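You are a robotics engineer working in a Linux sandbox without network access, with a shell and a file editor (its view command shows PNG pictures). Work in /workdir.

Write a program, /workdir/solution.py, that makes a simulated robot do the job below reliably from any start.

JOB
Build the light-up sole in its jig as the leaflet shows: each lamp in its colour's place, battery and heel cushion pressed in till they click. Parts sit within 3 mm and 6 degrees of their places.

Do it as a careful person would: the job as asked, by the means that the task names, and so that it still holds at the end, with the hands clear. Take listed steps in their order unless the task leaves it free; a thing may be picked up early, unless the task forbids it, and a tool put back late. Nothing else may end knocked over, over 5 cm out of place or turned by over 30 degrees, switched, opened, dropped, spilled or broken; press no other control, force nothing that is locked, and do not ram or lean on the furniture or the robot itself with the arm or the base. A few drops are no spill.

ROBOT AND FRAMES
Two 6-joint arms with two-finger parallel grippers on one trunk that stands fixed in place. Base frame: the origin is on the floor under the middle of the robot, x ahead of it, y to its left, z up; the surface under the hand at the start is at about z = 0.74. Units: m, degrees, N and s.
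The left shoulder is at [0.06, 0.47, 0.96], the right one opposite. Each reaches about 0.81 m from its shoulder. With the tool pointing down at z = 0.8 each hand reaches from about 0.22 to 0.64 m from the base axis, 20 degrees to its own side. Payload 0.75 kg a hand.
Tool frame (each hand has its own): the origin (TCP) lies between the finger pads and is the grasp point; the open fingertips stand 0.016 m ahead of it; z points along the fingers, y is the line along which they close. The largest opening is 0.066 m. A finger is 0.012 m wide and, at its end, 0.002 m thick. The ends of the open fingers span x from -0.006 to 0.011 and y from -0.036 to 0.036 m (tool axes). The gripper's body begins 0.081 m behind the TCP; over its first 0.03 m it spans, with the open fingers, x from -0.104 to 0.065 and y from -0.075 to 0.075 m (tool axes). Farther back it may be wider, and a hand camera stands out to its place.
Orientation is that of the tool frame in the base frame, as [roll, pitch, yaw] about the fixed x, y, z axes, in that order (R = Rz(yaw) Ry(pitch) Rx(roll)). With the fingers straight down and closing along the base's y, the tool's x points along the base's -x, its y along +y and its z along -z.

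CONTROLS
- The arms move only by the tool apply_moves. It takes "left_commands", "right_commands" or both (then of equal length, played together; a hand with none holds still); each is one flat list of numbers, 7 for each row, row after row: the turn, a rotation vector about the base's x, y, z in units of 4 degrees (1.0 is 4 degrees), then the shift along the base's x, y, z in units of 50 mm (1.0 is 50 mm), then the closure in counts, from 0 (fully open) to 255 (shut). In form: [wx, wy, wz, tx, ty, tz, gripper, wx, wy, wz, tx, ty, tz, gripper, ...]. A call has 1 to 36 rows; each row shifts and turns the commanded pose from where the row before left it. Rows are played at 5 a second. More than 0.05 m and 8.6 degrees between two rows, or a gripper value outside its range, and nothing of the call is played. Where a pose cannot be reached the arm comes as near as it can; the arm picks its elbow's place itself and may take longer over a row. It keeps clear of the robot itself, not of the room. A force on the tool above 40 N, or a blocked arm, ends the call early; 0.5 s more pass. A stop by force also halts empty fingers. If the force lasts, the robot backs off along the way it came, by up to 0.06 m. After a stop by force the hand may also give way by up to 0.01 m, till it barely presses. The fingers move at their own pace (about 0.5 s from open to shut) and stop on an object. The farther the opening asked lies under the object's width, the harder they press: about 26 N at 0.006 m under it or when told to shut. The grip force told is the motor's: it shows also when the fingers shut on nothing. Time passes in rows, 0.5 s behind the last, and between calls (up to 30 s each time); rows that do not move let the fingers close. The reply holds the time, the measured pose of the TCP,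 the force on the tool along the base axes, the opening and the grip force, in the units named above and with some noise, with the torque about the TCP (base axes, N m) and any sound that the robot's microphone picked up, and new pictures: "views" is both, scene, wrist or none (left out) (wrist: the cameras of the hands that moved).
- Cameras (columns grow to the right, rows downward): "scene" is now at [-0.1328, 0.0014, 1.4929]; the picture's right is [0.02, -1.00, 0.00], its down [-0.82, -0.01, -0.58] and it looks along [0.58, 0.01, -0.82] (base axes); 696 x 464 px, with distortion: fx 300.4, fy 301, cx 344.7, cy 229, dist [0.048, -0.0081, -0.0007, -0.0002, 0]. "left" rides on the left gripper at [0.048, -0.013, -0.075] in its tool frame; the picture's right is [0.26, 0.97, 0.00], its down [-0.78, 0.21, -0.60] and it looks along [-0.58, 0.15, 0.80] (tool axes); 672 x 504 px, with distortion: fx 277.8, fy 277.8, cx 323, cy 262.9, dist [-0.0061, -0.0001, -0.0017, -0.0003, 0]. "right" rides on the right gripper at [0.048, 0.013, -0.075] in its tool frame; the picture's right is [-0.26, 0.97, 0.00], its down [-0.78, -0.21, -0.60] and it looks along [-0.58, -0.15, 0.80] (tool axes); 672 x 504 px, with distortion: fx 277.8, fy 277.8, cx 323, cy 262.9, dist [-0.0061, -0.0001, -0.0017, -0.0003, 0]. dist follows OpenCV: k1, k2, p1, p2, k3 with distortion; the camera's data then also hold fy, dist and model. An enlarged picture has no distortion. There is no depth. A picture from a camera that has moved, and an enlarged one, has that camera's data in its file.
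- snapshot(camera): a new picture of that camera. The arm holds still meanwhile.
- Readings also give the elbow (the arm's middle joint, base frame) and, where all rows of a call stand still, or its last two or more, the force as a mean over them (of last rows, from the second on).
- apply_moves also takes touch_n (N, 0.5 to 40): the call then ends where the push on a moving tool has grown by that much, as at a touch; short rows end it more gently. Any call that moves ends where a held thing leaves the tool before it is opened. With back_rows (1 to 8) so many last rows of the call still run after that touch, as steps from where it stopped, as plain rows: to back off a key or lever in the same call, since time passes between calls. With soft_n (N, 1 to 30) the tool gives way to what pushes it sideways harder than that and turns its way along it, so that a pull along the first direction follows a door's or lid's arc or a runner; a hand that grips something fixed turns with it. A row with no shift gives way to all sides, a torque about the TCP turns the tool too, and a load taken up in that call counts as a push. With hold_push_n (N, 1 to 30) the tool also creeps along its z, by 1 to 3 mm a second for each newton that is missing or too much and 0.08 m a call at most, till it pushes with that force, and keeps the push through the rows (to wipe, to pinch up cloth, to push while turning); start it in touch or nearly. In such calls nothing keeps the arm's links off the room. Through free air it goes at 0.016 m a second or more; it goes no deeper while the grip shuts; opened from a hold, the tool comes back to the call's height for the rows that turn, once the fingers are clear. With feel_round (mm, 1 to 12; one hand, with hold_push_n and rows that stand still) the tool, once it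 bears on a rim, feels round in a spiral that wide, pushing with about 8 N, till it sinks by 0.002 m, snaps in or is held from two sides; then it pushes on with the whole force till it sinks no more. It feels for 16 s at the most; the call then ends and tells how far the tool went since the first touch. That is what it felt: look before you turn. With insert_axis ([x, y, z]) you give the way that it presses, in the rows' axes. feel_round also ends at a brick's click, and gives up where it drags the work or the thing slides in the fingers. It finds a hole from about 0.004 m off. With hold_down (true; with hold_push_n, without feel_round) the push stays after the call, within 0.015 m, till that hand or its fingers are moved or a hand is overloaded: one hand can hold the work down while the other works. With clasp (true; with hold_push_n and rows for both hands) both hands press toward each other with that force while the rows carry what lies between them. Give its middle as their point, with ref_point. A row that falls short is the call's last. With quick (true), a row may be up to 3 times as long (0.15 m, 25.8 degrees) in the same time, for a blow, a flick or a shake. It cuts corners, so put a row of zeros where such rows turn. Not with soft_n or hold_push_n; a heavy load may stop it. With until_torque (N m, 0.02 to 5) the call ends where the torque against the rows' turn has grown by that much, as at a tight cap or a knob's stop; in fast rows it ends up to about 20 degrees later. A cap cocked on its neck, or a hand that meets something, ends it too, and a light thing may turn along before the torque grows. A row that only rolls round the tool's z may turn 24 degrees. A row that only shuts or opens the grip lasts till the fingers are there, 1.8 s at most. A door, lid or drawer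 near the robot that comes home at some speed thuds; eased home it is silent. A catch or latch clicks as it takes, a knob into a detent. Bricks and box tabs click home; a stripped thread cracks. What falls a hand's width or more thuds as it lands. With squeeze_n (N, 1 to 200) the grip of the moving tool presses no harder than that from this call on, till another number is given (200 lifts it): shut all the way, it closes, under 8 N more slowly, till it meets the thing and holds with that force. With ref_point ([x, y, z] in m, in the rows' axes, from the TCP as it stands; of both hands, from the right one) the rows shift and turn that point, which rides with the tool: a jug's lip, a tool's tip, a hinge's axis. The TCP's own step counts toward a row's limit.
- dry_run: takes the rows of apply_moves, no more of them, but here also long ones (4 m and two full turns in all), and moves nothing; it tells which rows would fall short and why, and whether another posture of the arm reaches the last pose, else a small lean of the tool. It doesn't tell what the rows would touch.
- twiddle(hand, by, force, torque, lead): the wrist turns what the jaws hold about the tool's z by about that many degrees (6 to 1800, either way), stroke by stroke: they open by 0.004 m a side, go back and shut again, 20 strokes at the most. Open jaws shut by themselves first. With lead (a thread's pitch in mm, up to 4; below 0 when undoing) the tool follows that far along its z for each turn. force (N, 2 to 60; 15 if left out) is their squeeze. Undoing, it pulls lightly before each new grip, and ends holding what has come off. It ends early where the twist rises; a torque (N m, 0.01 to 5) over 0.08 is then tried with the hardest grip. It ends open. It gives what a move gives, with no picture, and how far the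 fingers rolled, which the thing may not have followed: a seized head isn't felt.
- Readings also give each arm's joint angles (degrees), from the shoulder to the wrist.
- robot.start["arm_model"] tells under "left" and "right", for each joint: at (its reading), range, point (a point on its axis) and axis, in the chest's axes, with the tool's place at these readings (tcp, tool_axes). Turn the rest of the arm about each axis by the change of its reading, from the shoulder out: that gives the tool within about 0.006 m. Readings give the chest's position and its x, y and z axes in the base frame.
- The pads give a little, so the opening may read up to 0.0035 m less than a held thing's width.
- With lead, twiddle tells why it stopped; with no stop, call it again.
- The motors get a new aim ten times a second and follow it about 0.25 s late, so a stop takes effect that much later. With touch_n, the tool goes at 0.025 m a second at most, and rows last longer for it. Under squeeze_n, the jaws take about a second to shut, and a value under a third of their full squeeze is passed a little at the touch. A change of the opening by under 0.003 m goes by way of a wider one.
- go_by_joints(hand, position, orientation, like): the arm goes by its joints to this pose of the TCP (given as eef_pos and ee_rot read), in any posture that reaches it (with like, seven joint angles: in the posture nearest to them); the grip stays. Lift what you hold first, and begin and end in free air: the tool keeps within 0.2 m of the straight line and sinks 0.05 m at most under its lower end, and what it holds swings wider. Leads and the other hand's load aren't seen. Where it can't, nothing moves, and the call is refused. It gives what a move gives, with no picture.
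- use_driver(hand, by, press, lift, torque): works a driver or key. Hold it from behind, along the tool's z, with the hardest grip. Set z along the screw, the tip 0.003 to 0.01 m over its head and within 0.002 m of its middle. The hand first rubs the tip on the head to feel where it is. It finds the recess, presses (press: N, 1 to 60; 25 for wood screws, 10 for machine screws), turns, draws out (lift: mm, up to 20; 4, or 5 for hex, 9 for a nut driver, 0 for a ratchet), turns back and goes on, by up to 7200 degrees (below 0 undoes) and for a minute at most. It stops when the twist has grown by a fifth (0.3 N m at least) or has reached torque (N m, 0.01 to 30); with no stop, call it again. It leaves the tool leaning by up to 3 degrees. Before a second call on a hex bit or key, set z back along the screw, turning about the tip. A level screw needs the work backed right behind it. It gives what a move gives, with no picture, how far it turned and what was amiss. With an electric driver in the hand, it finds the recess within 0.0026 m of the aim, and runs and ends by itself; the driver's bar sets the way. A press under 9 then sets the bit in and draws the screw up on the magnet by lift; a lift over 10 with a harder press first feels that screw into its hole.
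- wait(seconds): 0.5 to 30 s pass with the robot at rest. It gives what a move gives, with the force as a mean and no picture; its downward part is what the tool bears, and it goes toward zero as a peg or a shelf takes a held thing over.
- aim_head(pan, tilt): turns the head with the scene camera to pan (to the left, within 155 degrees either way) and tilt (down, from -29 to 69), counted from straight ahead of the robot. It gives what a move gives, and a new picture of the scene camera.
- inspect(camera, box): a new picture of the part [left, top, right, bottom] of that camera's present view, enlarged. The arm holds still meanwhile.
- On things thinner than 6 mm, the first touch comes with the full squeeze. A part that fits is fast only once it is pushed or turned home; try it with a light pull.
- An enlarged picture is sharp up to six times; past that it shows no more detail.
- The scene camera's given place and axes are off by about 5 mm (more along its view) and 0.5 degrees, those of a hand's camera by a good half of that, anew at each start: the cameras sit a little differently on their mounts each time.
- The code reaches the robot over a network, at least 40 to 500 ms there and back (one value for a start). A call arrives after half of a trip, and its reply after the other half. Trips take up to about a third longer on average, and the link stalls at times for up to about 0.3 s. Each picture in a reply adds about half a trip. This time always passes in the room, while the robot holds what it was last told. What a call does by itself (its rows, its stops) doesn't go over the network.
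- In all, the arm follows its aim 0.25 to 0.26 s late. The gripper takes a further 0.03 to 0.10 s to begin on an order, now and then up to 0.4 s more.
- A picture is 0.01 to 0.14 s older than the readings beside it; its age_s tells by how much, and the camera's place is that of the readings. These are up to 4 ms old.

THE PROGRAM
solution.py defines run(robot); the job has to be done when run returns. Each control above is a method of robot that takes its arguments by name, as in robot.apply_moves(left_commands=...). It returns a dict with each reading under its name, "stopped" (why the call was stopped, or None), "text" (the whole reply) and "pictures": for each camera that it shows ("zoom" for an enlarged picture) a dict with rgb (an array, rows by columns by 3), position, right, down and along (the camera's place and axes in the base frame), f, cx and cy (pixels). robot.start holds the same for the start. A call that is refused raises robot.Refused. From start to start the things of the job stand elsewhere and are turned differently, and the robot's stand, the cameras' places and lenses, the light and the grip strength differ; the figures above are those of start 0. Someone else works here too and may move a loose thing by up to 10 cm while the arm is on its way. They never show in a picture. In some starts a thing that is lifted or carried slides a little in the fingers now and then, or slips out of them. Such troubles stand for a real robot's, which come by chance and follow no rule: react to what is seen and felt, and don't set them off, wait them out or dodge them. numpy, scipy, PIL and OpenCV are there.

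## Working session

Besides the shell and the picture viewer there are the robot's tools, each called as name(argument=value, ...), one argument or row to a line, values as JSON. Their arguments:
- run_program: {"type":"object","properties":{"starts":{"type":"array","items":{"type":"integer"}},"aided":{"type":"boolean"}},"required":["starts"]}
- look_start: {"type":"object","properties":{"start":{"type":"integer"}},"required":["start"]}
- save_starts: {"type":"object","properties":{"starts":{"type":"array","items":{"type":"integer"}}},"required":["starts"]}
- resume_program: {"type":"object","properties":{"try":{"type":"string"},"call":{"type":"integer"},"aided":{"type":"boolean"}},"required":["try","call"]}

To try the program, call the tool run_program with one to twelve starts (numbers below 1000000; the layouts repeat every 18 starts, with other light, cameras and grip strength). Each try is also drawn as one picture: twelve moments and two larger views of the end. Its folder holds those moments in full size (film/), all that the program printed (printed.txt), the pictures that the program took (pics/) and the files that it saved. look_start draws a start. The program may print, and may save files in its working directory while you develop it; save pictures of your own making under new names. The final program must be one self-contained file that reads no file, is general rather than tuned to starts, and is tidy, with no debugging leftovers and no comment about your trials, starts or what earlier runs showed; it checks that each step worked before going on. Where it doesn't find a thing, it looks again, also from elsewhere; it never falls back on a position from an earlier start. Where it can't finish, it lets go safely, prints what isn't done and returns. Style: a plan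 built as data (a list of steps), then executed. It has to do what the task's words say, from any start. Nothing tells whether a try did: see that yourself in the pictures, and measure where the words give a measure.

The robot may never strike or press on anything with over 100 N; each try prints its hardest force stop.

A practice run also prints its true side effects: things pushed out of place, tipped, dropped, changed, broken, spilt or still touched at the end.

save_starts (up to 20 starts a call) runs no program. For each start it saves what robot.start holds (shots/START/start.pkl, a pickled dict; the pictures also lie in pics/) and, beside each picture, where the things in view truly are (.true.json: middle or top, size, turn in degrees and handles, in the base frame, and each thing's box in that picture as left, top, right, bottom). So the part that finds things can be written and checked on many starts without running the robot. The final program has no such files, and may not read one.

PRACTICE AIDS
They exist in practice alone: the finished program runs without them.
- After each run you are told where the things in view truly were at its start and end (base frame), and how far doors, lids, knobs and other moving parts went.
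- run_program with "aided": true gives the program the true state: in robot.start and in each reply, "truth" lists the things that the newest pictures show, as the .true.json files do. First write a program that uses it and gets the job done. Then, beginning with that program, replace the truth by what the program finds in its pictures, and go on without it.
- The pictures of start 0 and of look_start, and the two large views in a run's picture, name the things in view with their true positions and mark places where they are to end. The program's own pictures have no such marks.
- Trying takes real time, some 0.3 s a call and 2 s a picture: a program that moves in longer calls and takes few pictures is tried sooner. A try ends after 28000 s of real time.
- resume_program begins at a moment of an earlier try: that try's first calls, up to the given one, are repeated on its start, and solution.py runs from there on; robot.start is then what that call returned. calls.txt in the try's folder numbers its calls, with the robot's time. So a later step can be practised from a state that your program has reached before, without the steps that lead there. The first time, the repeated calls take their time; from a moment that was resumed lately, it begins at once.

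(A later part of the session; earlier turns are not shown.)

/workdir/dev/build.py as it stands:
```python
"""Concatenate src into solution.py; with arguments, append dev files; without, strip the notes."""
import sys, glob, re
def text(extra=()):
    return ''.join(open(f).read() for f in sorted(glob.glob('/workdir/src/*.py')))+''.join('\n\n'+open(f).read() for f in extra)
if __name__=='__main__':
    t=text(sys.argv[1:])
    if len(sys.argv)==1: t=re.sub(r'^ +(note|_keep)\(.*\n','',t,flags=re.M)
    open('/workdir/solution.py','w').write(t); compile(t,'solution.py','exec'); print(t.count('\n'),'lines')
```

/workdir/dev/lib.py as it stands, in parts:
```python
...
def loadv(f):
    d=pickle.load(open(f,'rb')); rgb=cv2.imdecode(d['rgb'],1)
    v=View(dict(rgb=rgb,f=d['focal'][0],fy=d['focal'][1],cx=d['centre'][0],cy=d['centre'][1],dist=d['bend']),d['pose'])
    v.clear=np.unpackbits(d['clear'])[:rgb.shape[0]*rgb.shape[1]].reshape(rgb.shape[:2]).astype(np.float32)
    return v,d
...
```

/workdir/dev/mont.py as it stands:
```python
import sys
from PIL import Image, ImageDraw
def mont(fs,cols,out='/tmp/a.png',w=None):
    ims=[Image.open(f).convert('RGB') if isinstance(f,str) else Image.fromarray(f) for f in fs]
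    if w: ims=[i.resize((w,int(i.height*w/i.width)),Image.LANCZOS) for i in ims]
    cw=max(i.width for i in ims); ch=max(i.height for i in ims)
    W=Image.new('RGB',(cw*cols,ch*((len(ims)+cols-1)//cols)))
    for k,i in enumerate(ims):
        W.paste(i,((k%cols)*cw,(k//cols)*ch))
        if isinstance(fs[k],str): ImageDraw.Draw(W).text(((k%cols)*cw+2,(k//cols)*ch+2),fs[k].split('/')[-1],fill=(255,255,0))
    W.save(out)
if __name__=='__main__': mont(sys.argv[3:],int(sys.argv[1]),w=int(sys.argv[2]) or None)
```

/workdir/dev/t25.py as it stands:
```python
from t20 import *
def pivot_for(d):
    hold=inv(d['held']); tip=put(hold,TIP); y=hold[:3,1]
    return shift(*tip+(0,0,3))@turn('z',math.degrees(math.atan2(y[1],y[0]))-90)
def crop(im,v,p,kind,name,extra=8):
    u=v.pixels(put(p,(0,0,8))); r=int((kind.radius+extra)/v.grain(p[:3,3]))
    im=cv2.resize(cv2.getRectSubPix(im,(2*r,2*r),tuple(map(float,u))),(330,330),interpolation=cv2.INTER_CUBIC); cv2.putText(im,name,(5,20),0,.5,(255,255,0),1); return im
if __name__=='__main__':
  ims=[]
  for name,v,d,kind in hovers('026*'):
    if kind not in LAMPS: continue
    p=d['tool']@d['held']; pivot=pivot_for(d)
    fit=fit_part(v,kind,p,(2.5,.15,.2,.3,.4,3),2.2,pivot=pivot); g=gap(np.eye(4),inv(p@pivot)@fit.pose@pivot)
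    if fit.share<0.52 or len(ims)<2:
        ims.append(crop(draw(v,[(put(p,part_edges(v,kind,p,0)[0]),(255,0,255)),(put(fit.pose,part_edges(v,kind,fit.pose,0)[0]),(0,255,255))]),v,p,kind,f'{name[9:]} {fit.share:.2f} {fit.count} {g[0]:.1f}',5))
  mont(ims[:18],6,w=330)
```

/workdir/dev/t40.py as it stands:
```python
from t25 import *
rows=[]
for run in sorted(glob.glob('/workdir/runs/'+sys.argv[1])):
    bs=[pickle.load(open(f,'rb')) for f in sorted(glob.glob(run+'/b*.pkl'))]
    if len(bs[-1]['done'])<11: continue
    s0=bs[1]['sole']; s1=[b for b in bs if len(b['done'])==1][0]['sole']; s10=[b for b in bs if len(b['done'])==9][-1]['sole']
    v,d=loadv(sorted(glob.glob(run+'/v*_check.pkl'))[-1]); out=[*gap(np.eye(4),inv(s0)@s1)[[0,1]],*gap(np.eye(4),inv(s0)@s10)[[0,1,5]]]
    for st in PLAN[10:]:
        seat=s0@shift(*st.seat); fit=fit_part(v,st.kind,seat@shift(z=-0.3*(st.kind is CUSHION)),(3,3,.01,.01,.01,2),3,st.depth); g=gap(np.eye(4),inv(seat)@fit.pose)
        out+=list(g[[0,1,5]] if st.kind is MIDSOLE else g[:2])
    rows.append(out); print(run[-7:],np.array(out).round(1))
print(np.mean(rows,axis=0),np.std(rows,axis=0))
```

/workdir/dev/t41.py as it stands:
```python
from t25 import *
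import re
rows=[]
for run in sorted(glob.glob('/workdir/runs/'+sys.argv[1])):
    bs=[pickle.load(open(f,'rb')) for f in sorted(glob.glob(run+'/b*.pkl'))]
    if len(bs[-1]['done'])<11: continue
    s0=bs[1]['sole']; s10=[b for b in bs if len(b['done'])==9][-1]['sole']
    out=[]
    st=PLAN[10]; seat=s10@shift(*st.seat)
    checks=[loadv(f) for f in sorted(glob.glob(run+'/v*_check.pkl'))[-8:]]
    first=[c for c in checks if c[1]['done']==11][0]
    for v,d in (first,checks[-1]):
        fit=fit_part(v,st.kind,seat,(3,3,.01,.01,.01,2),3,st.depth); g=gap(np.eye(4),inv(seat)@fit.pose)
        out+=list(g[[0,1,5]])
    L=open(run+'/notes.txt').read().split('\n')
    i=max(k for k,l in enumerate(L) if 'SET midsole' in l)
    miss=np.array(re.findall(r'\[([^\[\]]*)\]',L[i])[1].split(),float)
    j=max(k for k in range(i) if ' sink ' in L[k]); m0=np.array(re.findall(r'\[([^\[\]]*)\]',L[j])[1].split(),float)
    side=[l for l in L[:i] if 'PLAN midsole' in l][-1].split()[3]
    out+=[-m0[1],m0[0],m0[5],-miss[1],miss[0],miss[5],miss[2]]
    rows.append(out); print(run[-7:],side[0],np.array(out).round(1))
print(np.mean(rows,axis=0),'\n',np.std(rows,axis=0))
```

```bash
cd /workdir/dev; python3 t40.py '032*'; python3 t41.py '032*'; grep -h CENTRED ../runs/032*/notes.txt | cut -c1-70; python3 summ.py 032
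```

```text
tart115 [-0.2  0.2  0.1 -0.6 -0.3  0.7 -0.3  0.5  0.7 -0.6]
tart116 [ 0.  -0.2  0.6 -0.7  0.2  0.1  0.3  0.6  0.1 -0.1]
tart117 [ 0.1  0.   0.1 -0.6  0.6 -0.4 -0.1 -0.  -0.5  0.3]
tart118 [-0.5 -0.5  0.2 -0.6 -0.2 -0.4 -0.8  0.6 -0.3 -1.2]
tart119 [-0.2 -0.2  0.6 -0.7  0.2  0.4  0.6  0.1  0.4  0.8]
tart120 [ 0.4  0.1  0.5 -0.3  0.3  0.3  0.   0.4  0.4 -0.1]
tart121 [-0.1 -0.2  0.9 -0.7  0.5  0.9 -1.   0.7  0.9 -1.4]
tart122 [-0.4  0.1 -0.4  0.3  0.1  0.2 -1.7  1.   0.2 -2.6]
tart123 [-0.7 -0.2 -0.6 -0.6 -1.1 -0.4 -0.2  0.8 -0.5 -0.8]
tart124 [-0.6 -0.5 -0.3 -0.2 -0.3  0.8 -0.5  0.5  0.8 -0.6]
tart125 [-0.4 -0.2  0.2 -0.4  0.3  0.6 -0.7  0.2  0.4 -0.5]
tart126 [-0.  -0.6  0.4 -0.6 -0.1  0.6 -0.8  1.9  0.6 -2.8]
[-0.22 -0.18  0.19 -0.48  0.01  0.29 -0.42  0.6   0.28 -0.8 ] [0.29 0.23 0.44 0.29 0.44 0.47 0.59 0.49 0.46 1.03]
tart115 l [ 0.6  0.4  0.6  0.6  0.3  0.9 -0.  -1.  -0.1  0.1  0.  -0.  -8. ]
tart116 l [-0.9  0.7  0.  -0.5  1.   0.4 -0.3  0.1 -0.1 -0.5 -0.2 -0.2 -8. ]
tart117 l [-0.2  0.6 -0.6 -0.5  0.5 -0.6 -0.3 -0.2  0.  -0.1 -0.1  0.  -5.4]
tart118 r [ 0.1  0.2  0.4 -0.6 -0.2  0.8  0.3 -0.1  0.   0.8 -0.6  0.  -6.8]
tart119 l [ 0.4  1.6 -0.  -0.3  1.3 -0.1 -0.6 -0.2  0.  -1.1 -0.6  0.  -8.4]
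tart120 l [-0.1  0.5 -0.1 -0.2  0.3  0.1  0.4 -0.   0.  -0.9 -0.5 -0.2 -9.6]
tart121 l [-0.5  0.1 -0.3  0.1 -0.3  0.2 -0.3 -0.7 -0.2  0.3 -0.3  0.2 -7.7]
tart122 l [ 0.3 -1.   0.8  0.6 -2.   0.9 -0.9 -0.9  0.  -1.1 -1.2 -0.2 -8.4]
tart123 l [ 0.7  0.2  1.5  0.2  0.4  1.9  0.   0.6  0.1 -0.7 -0.4 -0.  -8.1]
tart124 l [ 1.  -0.1  0.4  1.1 -0.3  0.8 -0.5  0.4  0.1  0.2 -0.7  0.1 -7.3]
tart125 l [ 0.   0.4  0.3  0.5 -0.2 -0.1 -0.3 -0.5  0.  -0.5 -0.2 -0.2 -7.5]
tart126 l [ 0.2  0.8  1.2  0.2 -0.1  2.  -0.  -1.2  0.   0.7 -0.1  0.  -5.7]
[ 0.14  0.37  0.34  0.1   0.06  0.59 -0.21 -0.31  0.01 -0.24 -0.41 -0.04 -7.59] 
 [0.5  0.58 0.58 0.51 0.79 0.76 0.35 0.53 0.07 0.64 0.32 0.13 1.12]
[448] CENTRED 2 [-0.08 -0.32 -8.27  0.58  0.27 -0.14]
[458] CENTRED 2 [-0.08  0.1  -7.79  0.7   0.21 -0.23]
[481] CENTRED 4 [-0.36  0.05 -6.62  0.46  0.55 -0.22]
[474] CENTRED 1 [-0.22 -0.2  -6.37 -1.1   0.34 -0.1 ]
[455] CENTRED 5 [ 1.2  -0.23 -8.57  0.94  0.31 -0.01]
[444] CENTRED 2 [-0.18  0.01 -9.52  1.01  0.18 -0.15]
[469] CENTRED 2 [-0.08  0.39 -6.33  0.47  0.53 -0.29]
[458] CENTRED 4 [ 0.07  0.34 -9.01  0.92  0.35  0.03]
[512] CENTRED 2 [-0.05 -0.31 -7.13 -0.21  0.7   0.51]
[487] CENTRED 4 [-0.25  0.15 -7.63  0.66  0.5   0.03]
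[451] CENTRED 3 [-0.18  0.08 -7.61  0.32  0.1   0.09]
[427] CENTRED 5 [-0.37 -0.47 -5.72  0.3   0.03 -0.07]
032_start115
 [423] midsole      l c0 t25 d12 s3 h(1.0 0.4,0.2) h(1.0 0.1,0.0) b(0.9 0.1,-0.6) SET n6 z-8.0
032_start116
032_start117
032_start118
032_start119
032_start120
032_start121
 [442] midsole      l c0 t25 d12 s5 h(1.0 0.2,0.1) h(1.0 0.0,-0.0) b(0.9 -1.0,0.1) SET n6 z-7.7
032_start122
032_start123
 [58]  flasher modu l c1 t25 d5.5 s4 h(1.0 0.2,-0.2) SETBACK the left arm was stopped in row 9 (left hand): the held thing 
 [76]  flasher modu l c2 t18 d5.5 s8 h(1.0 -0.6,-0.4) h(0.9 1.0,0.2) b(1.0 0.2,0.7) SET n4 z-2.4
 [370] blue lamp    l c1 t25 d9.5 s4 h(0.9 -0.1,-0.2) h(0.8 0.3,0.2) b(1.0 0.0,1.2) SET n7 z-2.4 h(0.8 0.1,0.1) b(0.9 -0.5,1.0) SET n7 z-0.9
 [426] blue lamp    l c2 t32 d9.5 s4 h(1.0 -0.3,-0.2) h(0.9 -0.3,-0.0) b(1.0 -0.2,1.7) SET n7 z-3.5
032_start124
 [49]  flasher modu l c1 t18 d5.5 s4 h(1.0 0.9,-0.1) h(1.0 0.0,0.0) b(1.0 -0.3,0.1) SET n6 z-3.7
 [425] midsole      l c0 t25 d12 s13 h(1.0 -0.1,0.4) h(1.0 0.9,-0.1)
032_start125
032_start126
 [216] red lamp     l c7 t43 d9.5 s5 h(1.0 -0.1,-0.2) h(1.0 -0.1,0.1) b(1.0 0.4,-0.0) SET n7 z-5.3
 [251] green lamp   r c14 t43 d5.5 s4 h(1.0 1.0,0.1) h(1.0 0.0,0.0) b(1.0 0.3,-0.8) SET n3 z-6.2
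```

```bash
cd /workdir; grep -n "PLAN\|DONE" runs/032_start125/notes.txt | cut -c1-100 | tail -16; grep "rise green\|rise blue\|rise midsole" runs/032_start125/notes.txt | tail -22;  awk '/PLAN midsole/{f=1} f' runs/032_start125/notes.txt | grep -v "rise [fsbrg]" | tail -62 | cut -c1-130
```

```text
172:[229] PLAN red lamp left True 0.76 14 tilt 25.0 9.5 27 [423.95  52.12 740.  ] [  53.51   43.76  
196:[256] DONE red lamp
204:[259] PLAN green lamp left True 1.42 14 tilt 25.0 9.5 27 [431.21  -2.24 740.  ] [  56.37   51.85
227:[284] DONE green lamp
236:[287] PLAN red lamp right False 3.97 14 tilt 38.0 9.5 27 [607.48 -51.69 740.  ] [ 33.83  65.33  
255:[310] PLAN red lamp left True 0.76 14 tilt 25.0 9.5 27 [435.12   9.89 740.  ] [  56.58   52.33  
281:[337] DONE red lamp
291:[340] PLAN green lamp left True 0.77 14 tilt 25.0 9.5 27 [274.33 -39.29 740.  ] [ 60.5   43.97  
319:[368] DONE green lamp
330:[371] PLAN blue lamp right True 3.2 14 tilt 43.0 9.5 27 [573.6  -78.58 740.  ] [  43.82   56.97 
359:[401] DONE blue lamp
371:[404] PLAN midsole right False 3.41 58.5 tilt 32.0 12 66.0 [ 562.96 -221.93  740.  ] [  27.05   
391:[424] PLAN midsole left True 0.38 58.5 tilt 25.0 12 66.0 [343.95  10.41 740.  ] [42.45 60.73 51.
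417:[458] DONE midsole
419:[461] PLAN heel cushion left True 0.75 30.2 tilt 25.0 6 43.2 [515.06 374.62 740.  ] [ 22.66  41.
446:[504] DONE heel cushion
[368] rise blue lamp 0.83 0.07 0.09 0.15
[368] rise green lamp 1.0 0.15 0.18 0.3
[368] rise green lamp 1.0 0.51 0.51 0.32
[371] rise blue lamp 0.83 0.08 0.1 0.16
[371] rise green lamp 1.0 0.16 0.19 0.28
[371] rise green lamp 1.0 0.51 0.51 0.33
[371] rise blue lamp 0.0 0.0 0.0 0.0
[401] rise blue lamp 0.8 -0.03 -0.02 0.1
[401] rise green lamp 1.0 0.03 0.06 0.18
[401] rise green lamp 1.0 0.47 0.48 0.22
[401] rise blue lamp 1.0 -0.09 -0.06 0.13
[404] rise blue lamp 0.8 -0.02 -0.0 0.11
[404] rise green lamp 1.0 0.04 0.07 0.17
[404] rise green lamp 1.0 0.49 0.5 0.23
[404] rise blue lamp 1.0 -0.07 -0.04 0.13
[404] rise midsole 0.4 -17.14 0.77 6.85
[424] rise blue lamp 0.8 -0.02 -0.01 0.11
[424] rise green lamp 1.0 0.05 0.09 0.16
[424] rise green lamp 1.0 0.49 0.5 0.23
[424] rise blue lamp 1.0 -0.07 -0.04 0.13
[424] rise midsole 0.41 -17.13 0.77 6.84
[458] rise midsole 0.98 0.2 0.83 0.39
[411] grip midsole 58.5 58.3 32.5
[412] held 0.9 240 [ 1.26 -0.71  3.    0.56 -0.34 -0.12]
[416]     sink 4 [-0.05 -1.72  3.91 -0.09  0.07 -0.28] [-0.14  0.33  0.73 -0.15  0.1   0.33]
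[417]     bear 1.5 [-0.01 -0.75 -0.33 -0.01 -0.   -0.06] [ -5.1 -10.6   9. ]
[424] rise midsole 0.41 -17.13 0.77 6.84
[424] PLAN midsole left True 0.38 58.5 tilt 25.0 12 66.0 [343.95  10.41 740.  ] [42.45 60.73 51.34 25.26 75.35 64.38] [21.06 48.44
[426] loose midsole 1.0 280 [-0.21 -1.51  1.5  -0.    0.02  0.05]
[428]     sink 17 [ 1.38 -0.87 18.18 -0.23 -0.38 -0.03] [ 0.1   0.36  0.3  -0.07 -0.14 -0.09]
[429]     sink 16 [ 1.13 -0.29 16.9  -0.09 -0.3  -0.03] [-0.03  0.52 -0.02 -0.15  0.17  0.02]
[430]     sink 3 [ 0.41  0.5   3.36  0.05 -0.32  0.01] [-0.1   0.38  0.28 -0.27  0.07  0.05]
[431]     sink 1 [ 0.37  0.33  1.22  0.02 -0.33  0.02] [-0.12  0.35  0.36 -0.24  0.    0.  ]
[432]     sink 0 [ 0.45  0.06  0.91 -0.02 -0.38  0.04] [-0.13  0.25  0.4  -0.25 -0.    0.02]
[433]     sink -0.5 [-0.02  0.14 -0.55  0.04 -0.36  0.04] [-0.12  0.25  0.54 -0.26 -0.09  0.02]
[434] grip midsole 58.5 58.2 33.8
[435] held 1.0 211 [ 0.19  0.31  0.69 -0.24  0.07 -0.03]
[439] held 1.0 210 [0.08 0.02 0.1  0.03 0.13 0.  ]
[439] base 0.89 237 [-0.45 -0.1   0.   -0.2   0.22 -0.  ]
[441]     sink 6 [ 0.03  0.62  6.65  0.04 -0.03  0.07] [-0.1   0.34  0.52 -0.06  0.05  0.06]
[442]     sink 4 [-0.22  0.52  4.51  0.07 -0.01 -0.02] [-0.12  0.3   0.59 -0.08  0.08  0.01]
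[443]     sink 3 [-0.1   0.43  3.42  0.06 -0.02  0.05] [-0.14  0.24  0.7  -0.05 -0.   -0.  ]
[444]     sink 2.5 [-0.48  0.28  2.42  0.08  0.07  0.02] [-0.13  0.24  0.78 -0.04  0.01  0.01]
[445]     bear 1.5 [-1.16  0.44 -4.75  0.23  0.29 -0.04] [-9.1  4.4  4.9]
[446]     bear 1.5 [-1.56  0.63 -7.1   0.37  0.23 -0.27] [-8.5  3.6  2.6]
[447]     bear 1.5 [-0.19  0.63 -7.51  0.39  0.11 -0.14] [-9.   2.6  2.5]
[448]     bear 1.5 [-0.15  0.47 -7.54  0.34  0.09 -0.21] [-10.3   5.    2.8]
[448] SET midsole 9 [-0.15  0.47 -7.54  0.34  0.09 -0.21]
[449]     bear 1.5 [-0.46  0.26 -7.65  0.34  0.13  0.09] [-15.3   5.6   3.4]
[450]     bear 1.5 [-0.4   0.19 -7.63  0.33  0.12  0.09] [-15.    5.7   3.4]
[451]     bear 1.5 [-0.18  0.08 -7.61  0.32  0.1   0.09] [-13.8   4.3   3.6]
[451] CENTRED 3 [-0.18  0.08 -7.61  0.32  0.1   0.09]
[458] rise midsole 0.98 0.2 0.83 0.39
[458] DONE midsole
[461] rise heel cushion 0.0 0.0 0.0 0.0
[461] PLAN heel cushion left True 0.75 30.2 tilt 25.0 6 43.2 [515.06 374.62 740.  ] [ 22.66  41.98  90.4  -30.87  51.73 -67.6 ] [ 
[464] loose heel cushion 1.0 111 [-0.02  0.02  0.18 -0.05 -0.06  0.  ] [-1.24 -0.46  0.  ]
[466]     sink 11 [ 1.61 -1.   13.72 -0.13 -0.49  0.09] [-0.01  0.21  0.31 -0.1   0.04  0.26]
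[467]     sink 3 [ 0.6  -0.2   3.94  0.09 -0.22  0.04] [ 0.27  0.39  0.25 -0.13  0.26  0.21]
[468]     sink 1 [ 0.39 -0.12  1.34  0.07 -0.17 -0.  ] [ 0.26  0.43  0.26 -0.1   0.23  0.17]
[469]     sink 0 [ 1.16 -0.24  1.08 -0.   -0.39  0.02] [ 0.24  0.34  0.23 -0.16  0.15  0.26]
[470]     sink -0.5 [ 1.2  -0.19  0.94 -0.01 -0.39  0.02] [ 0.22  0.3   0.14 -0.11  0.24  0.17]
[471]     sink -1 [ 1.64 -0.3   0.36 -0.05 -0.54  0.06] [ 0.21  0.3   0.07 -0.15  0.19  0.27]
[472] grip heel cushion 30.2 28.6 33.3
[473] held 1.0 74 [ 0.01 -0.08  0.06 -0.03  0.08  0.  ]
[477] held 1.0 72 [-0.03  0.06  0.01  0.01  0.01  0.  ]
[477] base 0.88 130 [-0.41  0.19  0.47  0.13 -0.08  0.45]
[479]     sink 6 [ 0.73 -0.66  8.02 -0.24 -0.08  0.12] [-0.12  0.44  0.05  0.16  0.26 -0.05]
[480]     sink 4 [ 0.82 -0.6   5.26 -0.25 -0.04  0.06] [-0.13  0.55 -0.13  0.19  0.34 -0.11]
[481]     sink 3 [ 0.3  -0.61  3.13 -0.26 -0.08  0.12] [-0.09  0.58 -0.04  0.19  0.24  0.07]
[482]     sink 2.5 [-0.18 -0.31  2.   -0.23  0.03  0.04] [ 0.    0.65 -0.06  0.24  0.28  0.03]
[483]     bear 1.5 [-0.53  0.31 -3.25 -0.1   0.1  -0.05] [-12.8  11.    4.3]
[483] SET heel cushion 3.08 [-0.53  0.31 -3.25 -0.1   0.1  -0.05]
[490] rise heel cushion 1.0 0.47 2.11 0.65
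[490] PRESS heel cushion left Rise(low=np.float64(0.4747543905833993), high=np.float64(2.110899031286454), where=array([-2.51, 12.
[493]     sink 11 [ 1.03  0.37 10.04 -0.05 -0.28  0.09] [-0.12  0.51  0.55 -0.1  -0.38  0.07]
[494]     sink 9 [ 0.93  0.39  8.45 -0.1  -0.35  0.09] [-0.16  0.52  0.51 -0.09 -0.43  0.07]
[495]     sink 7 [ 0.21  0.61  6.57 -0.09 -0.29  0.08] [-0.19  0.5   0.56 -0.07 -0.4   0.07]
[496]     bear 0 [ 0.08  0.13  2.13 -0.11 -0.2  -0.22] [-4.9  3.3  4.1]
[497] HEARD snap
[497]     bear 1 [ 0.02  0.04  0.81 -0.03 -0.26 -0.21] [-3.6  3.5  4.5]
[504] rise heel cushion 1.0 -0.25 0.37 0.32
[504] DONE heel cushion
[504] memory 201 cpu 28.76
```

```bash
cd /workdir/dev; cat > t46.py <<'EOF'
from lib import *
run='/workdir/runs/032_start125'
ims=[]
for f in sorted(glob.glob(run+'/v*_check.pkl'))[-6:]:
    v,d=loadv(f); im=v.rgb.astype(np.uint8)[130:330,60:640].copy(); im=cv2.resize(im,None,fx=1.6,fy=1.6,interpolation=cv2.INTER_CUBIC); cv2.putText(im,f[-15:-10],(5,30),0,1,(255,255,0),2); ims.append(im)
mont(ims,2,w=928)
EOF
python3 t46.py; sed -n 440,505p ../runs/032_start125/calls.txt | cut -c1-60 | tr '\n' ';'; ls ../runs/032_start125/film; ls ../runs/032_start125 | tail -32 | tr '\n' ' '
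```

```text
440 819.4 s apply_moves;441 820.6 s apply_moves;442 821.7 s apply_moves;443 822.6 s apply_moves;444 823.6 s apply_moves;445 825.5 s apply_moves;446 827.7 s apply_moves;447 829.9 s apply_moves;448 832.0 s apply_moves;449 833.2 s apply_moves;450 834.3 s apply_moves;451 835.5 s apply_moves;452 837.9 s apply_moves;453 839.6 s apply_moves;454 845.4 s apply_moves;455 846.4 s go_by_joints;456 846.6 s inspect;457 847.1 s inspect;458 847.6 s inspect;459 848.0 s inspect;460 848.5 s inspect;461 849.0 s inspect;462 857.2 s apply_moves;463 860.6 s apply_moves;464 860.8 s inspect;465 862.8 s apply_moves;466 864.1 s apply_moves;467 866.1 s apply_moves;468 867.2 s apply_moves;469 868.1 s apply_moves;470 869.1 s apply_moves;471 870.1 s apply_moves;472 871.6 s apply_moves;473 871.9 s inspect;474 874.0 s apply_moves;475 877.9 s apply_moves;476 879.9 s apply_moves;477 880.1 s inspect;478 882.2 s apply_moves;479 883.4 s apply_moves;480 884.8 s apply_moves;481 886.0 s apply_moves;482 887.0 s apply_moves;483 889.0 s apply_moves;484 891.3 s apply_moves;485 893.1 s apply_moves;486 899.7 s apply_moves;487 900.7 s go_by_joints;488 900.9 s inspect;489 901.4 s inspect;490 901.9 s inspect;491 908.3 s apply_moves;492 909.9 s apply_moves;493 911.0 s apply_moves;494 912.0 s apply_moves;495 912.9 s apply_moves;496 914.6 s apply_moves;497 915.8 s apply_moves;498 917.5 s apply_moves;499 919.1 s apply_moves;500 925.0 s apply_moves;501 926.0 s go_by_joints;502 926.3 s inspect;503 926.7 s inspect;504 927.1 s inspect;00_0s.png
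01_42s.png
02_73s.png
03_126s.png
04_163s.png
05_231s.png
06_295s.png
07_420s.png
08_519s.png
09_709s.png
10_830s.png
11_927s.png
v0404_check.pkl v0404_scene.pkl v0406_right.pkl v0412_right.pkl v0422_scene.pkl v0423_scene.pkl v0424_check.pkl v0424_scene.pkl v0426_left.pkl v0435_left.pkl v0439_hover.pkl v0439_left.pkl v0456_scene.pkl v0457_scene.pkl v0458_check.pkl v0458_scene.pkl v0459_scene.pkl v0460_scene.pkl v0461_check.pkl v0461_scene.pkl v0464_left.pkl v0473_left.pkl v0477_hover.pkl v0477_left.pkl v0488_scene.pkl v0489_scene.pkl v0490_check.pkl v0490_scene.pkl v0502_scene.pkl v0503_scene.pkl v0504_check.pkl v0504_scene.pkl 
```

View /tmp/a.png

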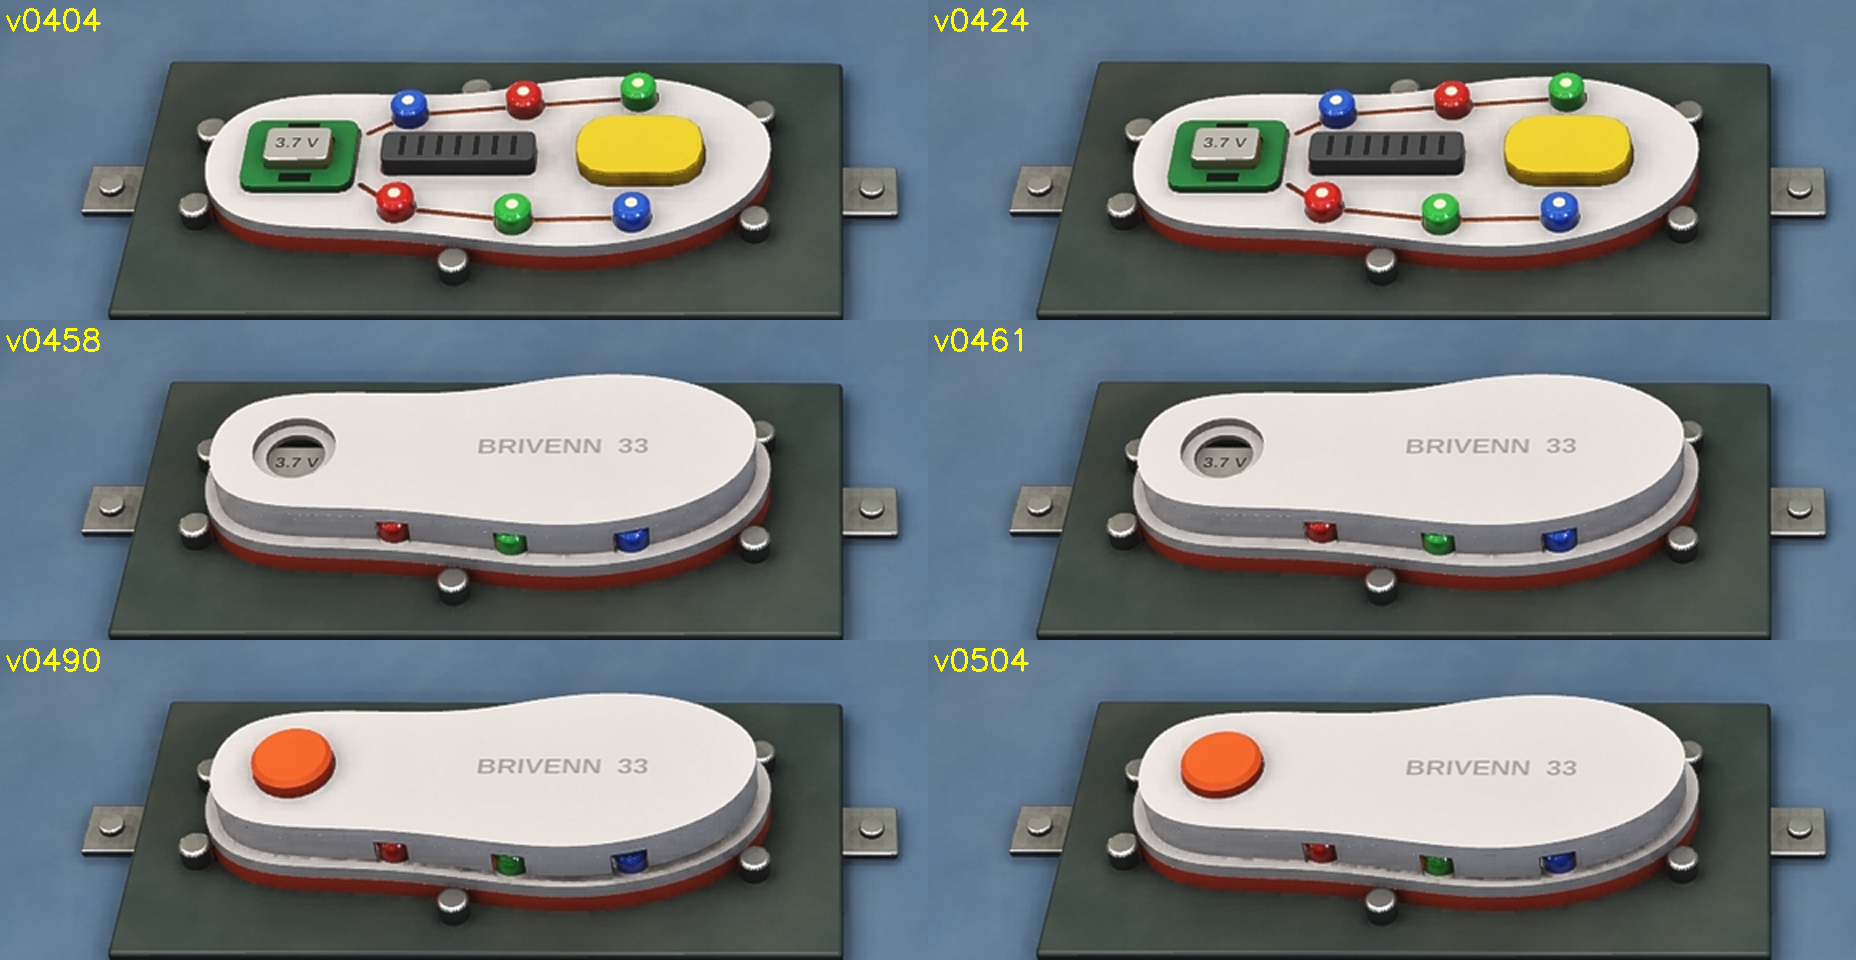

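```bash
cd /workdir/dev; cat > t47.py <<'EOF'
from lib import *
run='/workdir/runs/032_start125'
for n,name,k,r in pickle.load(open(run+'/log.pkl','rb')):
    if 474<=n<=487 and 'left_eef_pos' in r: print(n,len(k.get('left_commands',[]))//7,r['t'],r['left_eef_pos'],r['left_ee_rot'],r['left_force'],r['left_opening'],r['left_grasp_force'],r.get('heard'),k.get('left_commands',[0])[-1])
ims=[loadv(run+f)[0].rgb.astype(np.uint8) for f in ('/v0477_hover.pkl','/v0439_hover.pkl')]
for f in ('/v0461_check.pkl','/v0490_check.pkl'):
    ims.append(cv2.resize(loadv(run+f)[0].rgb.astype(np.uint8)[150:310,170:550],None,fx=2.5,fy=2.5,interpolation=cv2.INTER_CUBIC))
mont(ims,2,w=900)
EOF
python3 t47.py
```

```text
474 6 874.0 [0.5236, 0.3629, 0.8127] [177.8, -23.5, 70.2] [4.8, -1.3, -0.9] 0.0286 33.2 None 255.0
475 16 877.9 [0.5498, 0.1923, 0.8107] [179.1, -23.6, 69.8] [-13.2, 10.9, -1.3] 0.0286 32.9 None 255.0
476 6 879.9 [0.5072, 0.1913, 0.8062] [178.3, -23.3, 70.1] [3.1, -3.5, -1.1] 0.0286 33.1 None 255.0
478 6 882.2 [0.5498, 0.193, 0.8063] [178.5, -23.6, 70.3] [-11.3, 8.6, -1.3] 0.0286 33.1 None 255.0
479 2 883.4 [0.5504, 0.1921, 0.8046] [178.2, -23.5, 70.6] [0.5, 1.0, 3.8] 0.0286 32.7 None 255.0
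480 3 884.8 [0.5504, 0.1922, 0.8018] [178.2, -23.5, 70.6] [-0.9, 1.5, 3.4] 0.0286 32.7 None 255.0
481 2 886.0 [0.55, 0.1921, 0.7997] [178.2, -23.5, 70.6] [3.5, -2.4, 2.6] 0.0286 32.8 None 255.0
482 1 887.0 [0.5494, 0.1924, 0.7986] [178.3, -23.5, 70.6] [7.0, -4.4, 2.8] 0.0286 33.1 None 255.0
483 6 889.0 [0.5491, 0.193, 0.7932] [178.4, -23.6, 70.4] [-12.8, 11.0, 4.3] 0.0286 32.8 None 255.0
484 3 891.3 [0.5499, 0.1932, 0.7942] [178.1, -23.6, 70.4] [11.7, -8.9, 1.5] 0.0354 0.0 None 119.0
485 5 893.1 [0.55, 0.1926, 0.8104] [178.3, -23.6, 70.3] [13.4, -12.0, -0.2] 0.0354 0.1 None 119.0
486 29 899.7 [0.2567, 0.5615, 1.0584] [173.4, 2.6, 136.6] [0.1, -1.5, 2.9] 0.0354 0.0 None 119.0
487 0 900.7 [0.2555, 0.5613, 1.0608] [172.8, 2.7, 136.6] [4.8, 2.4, 1.2] 0.0354 0.1 None 0
```

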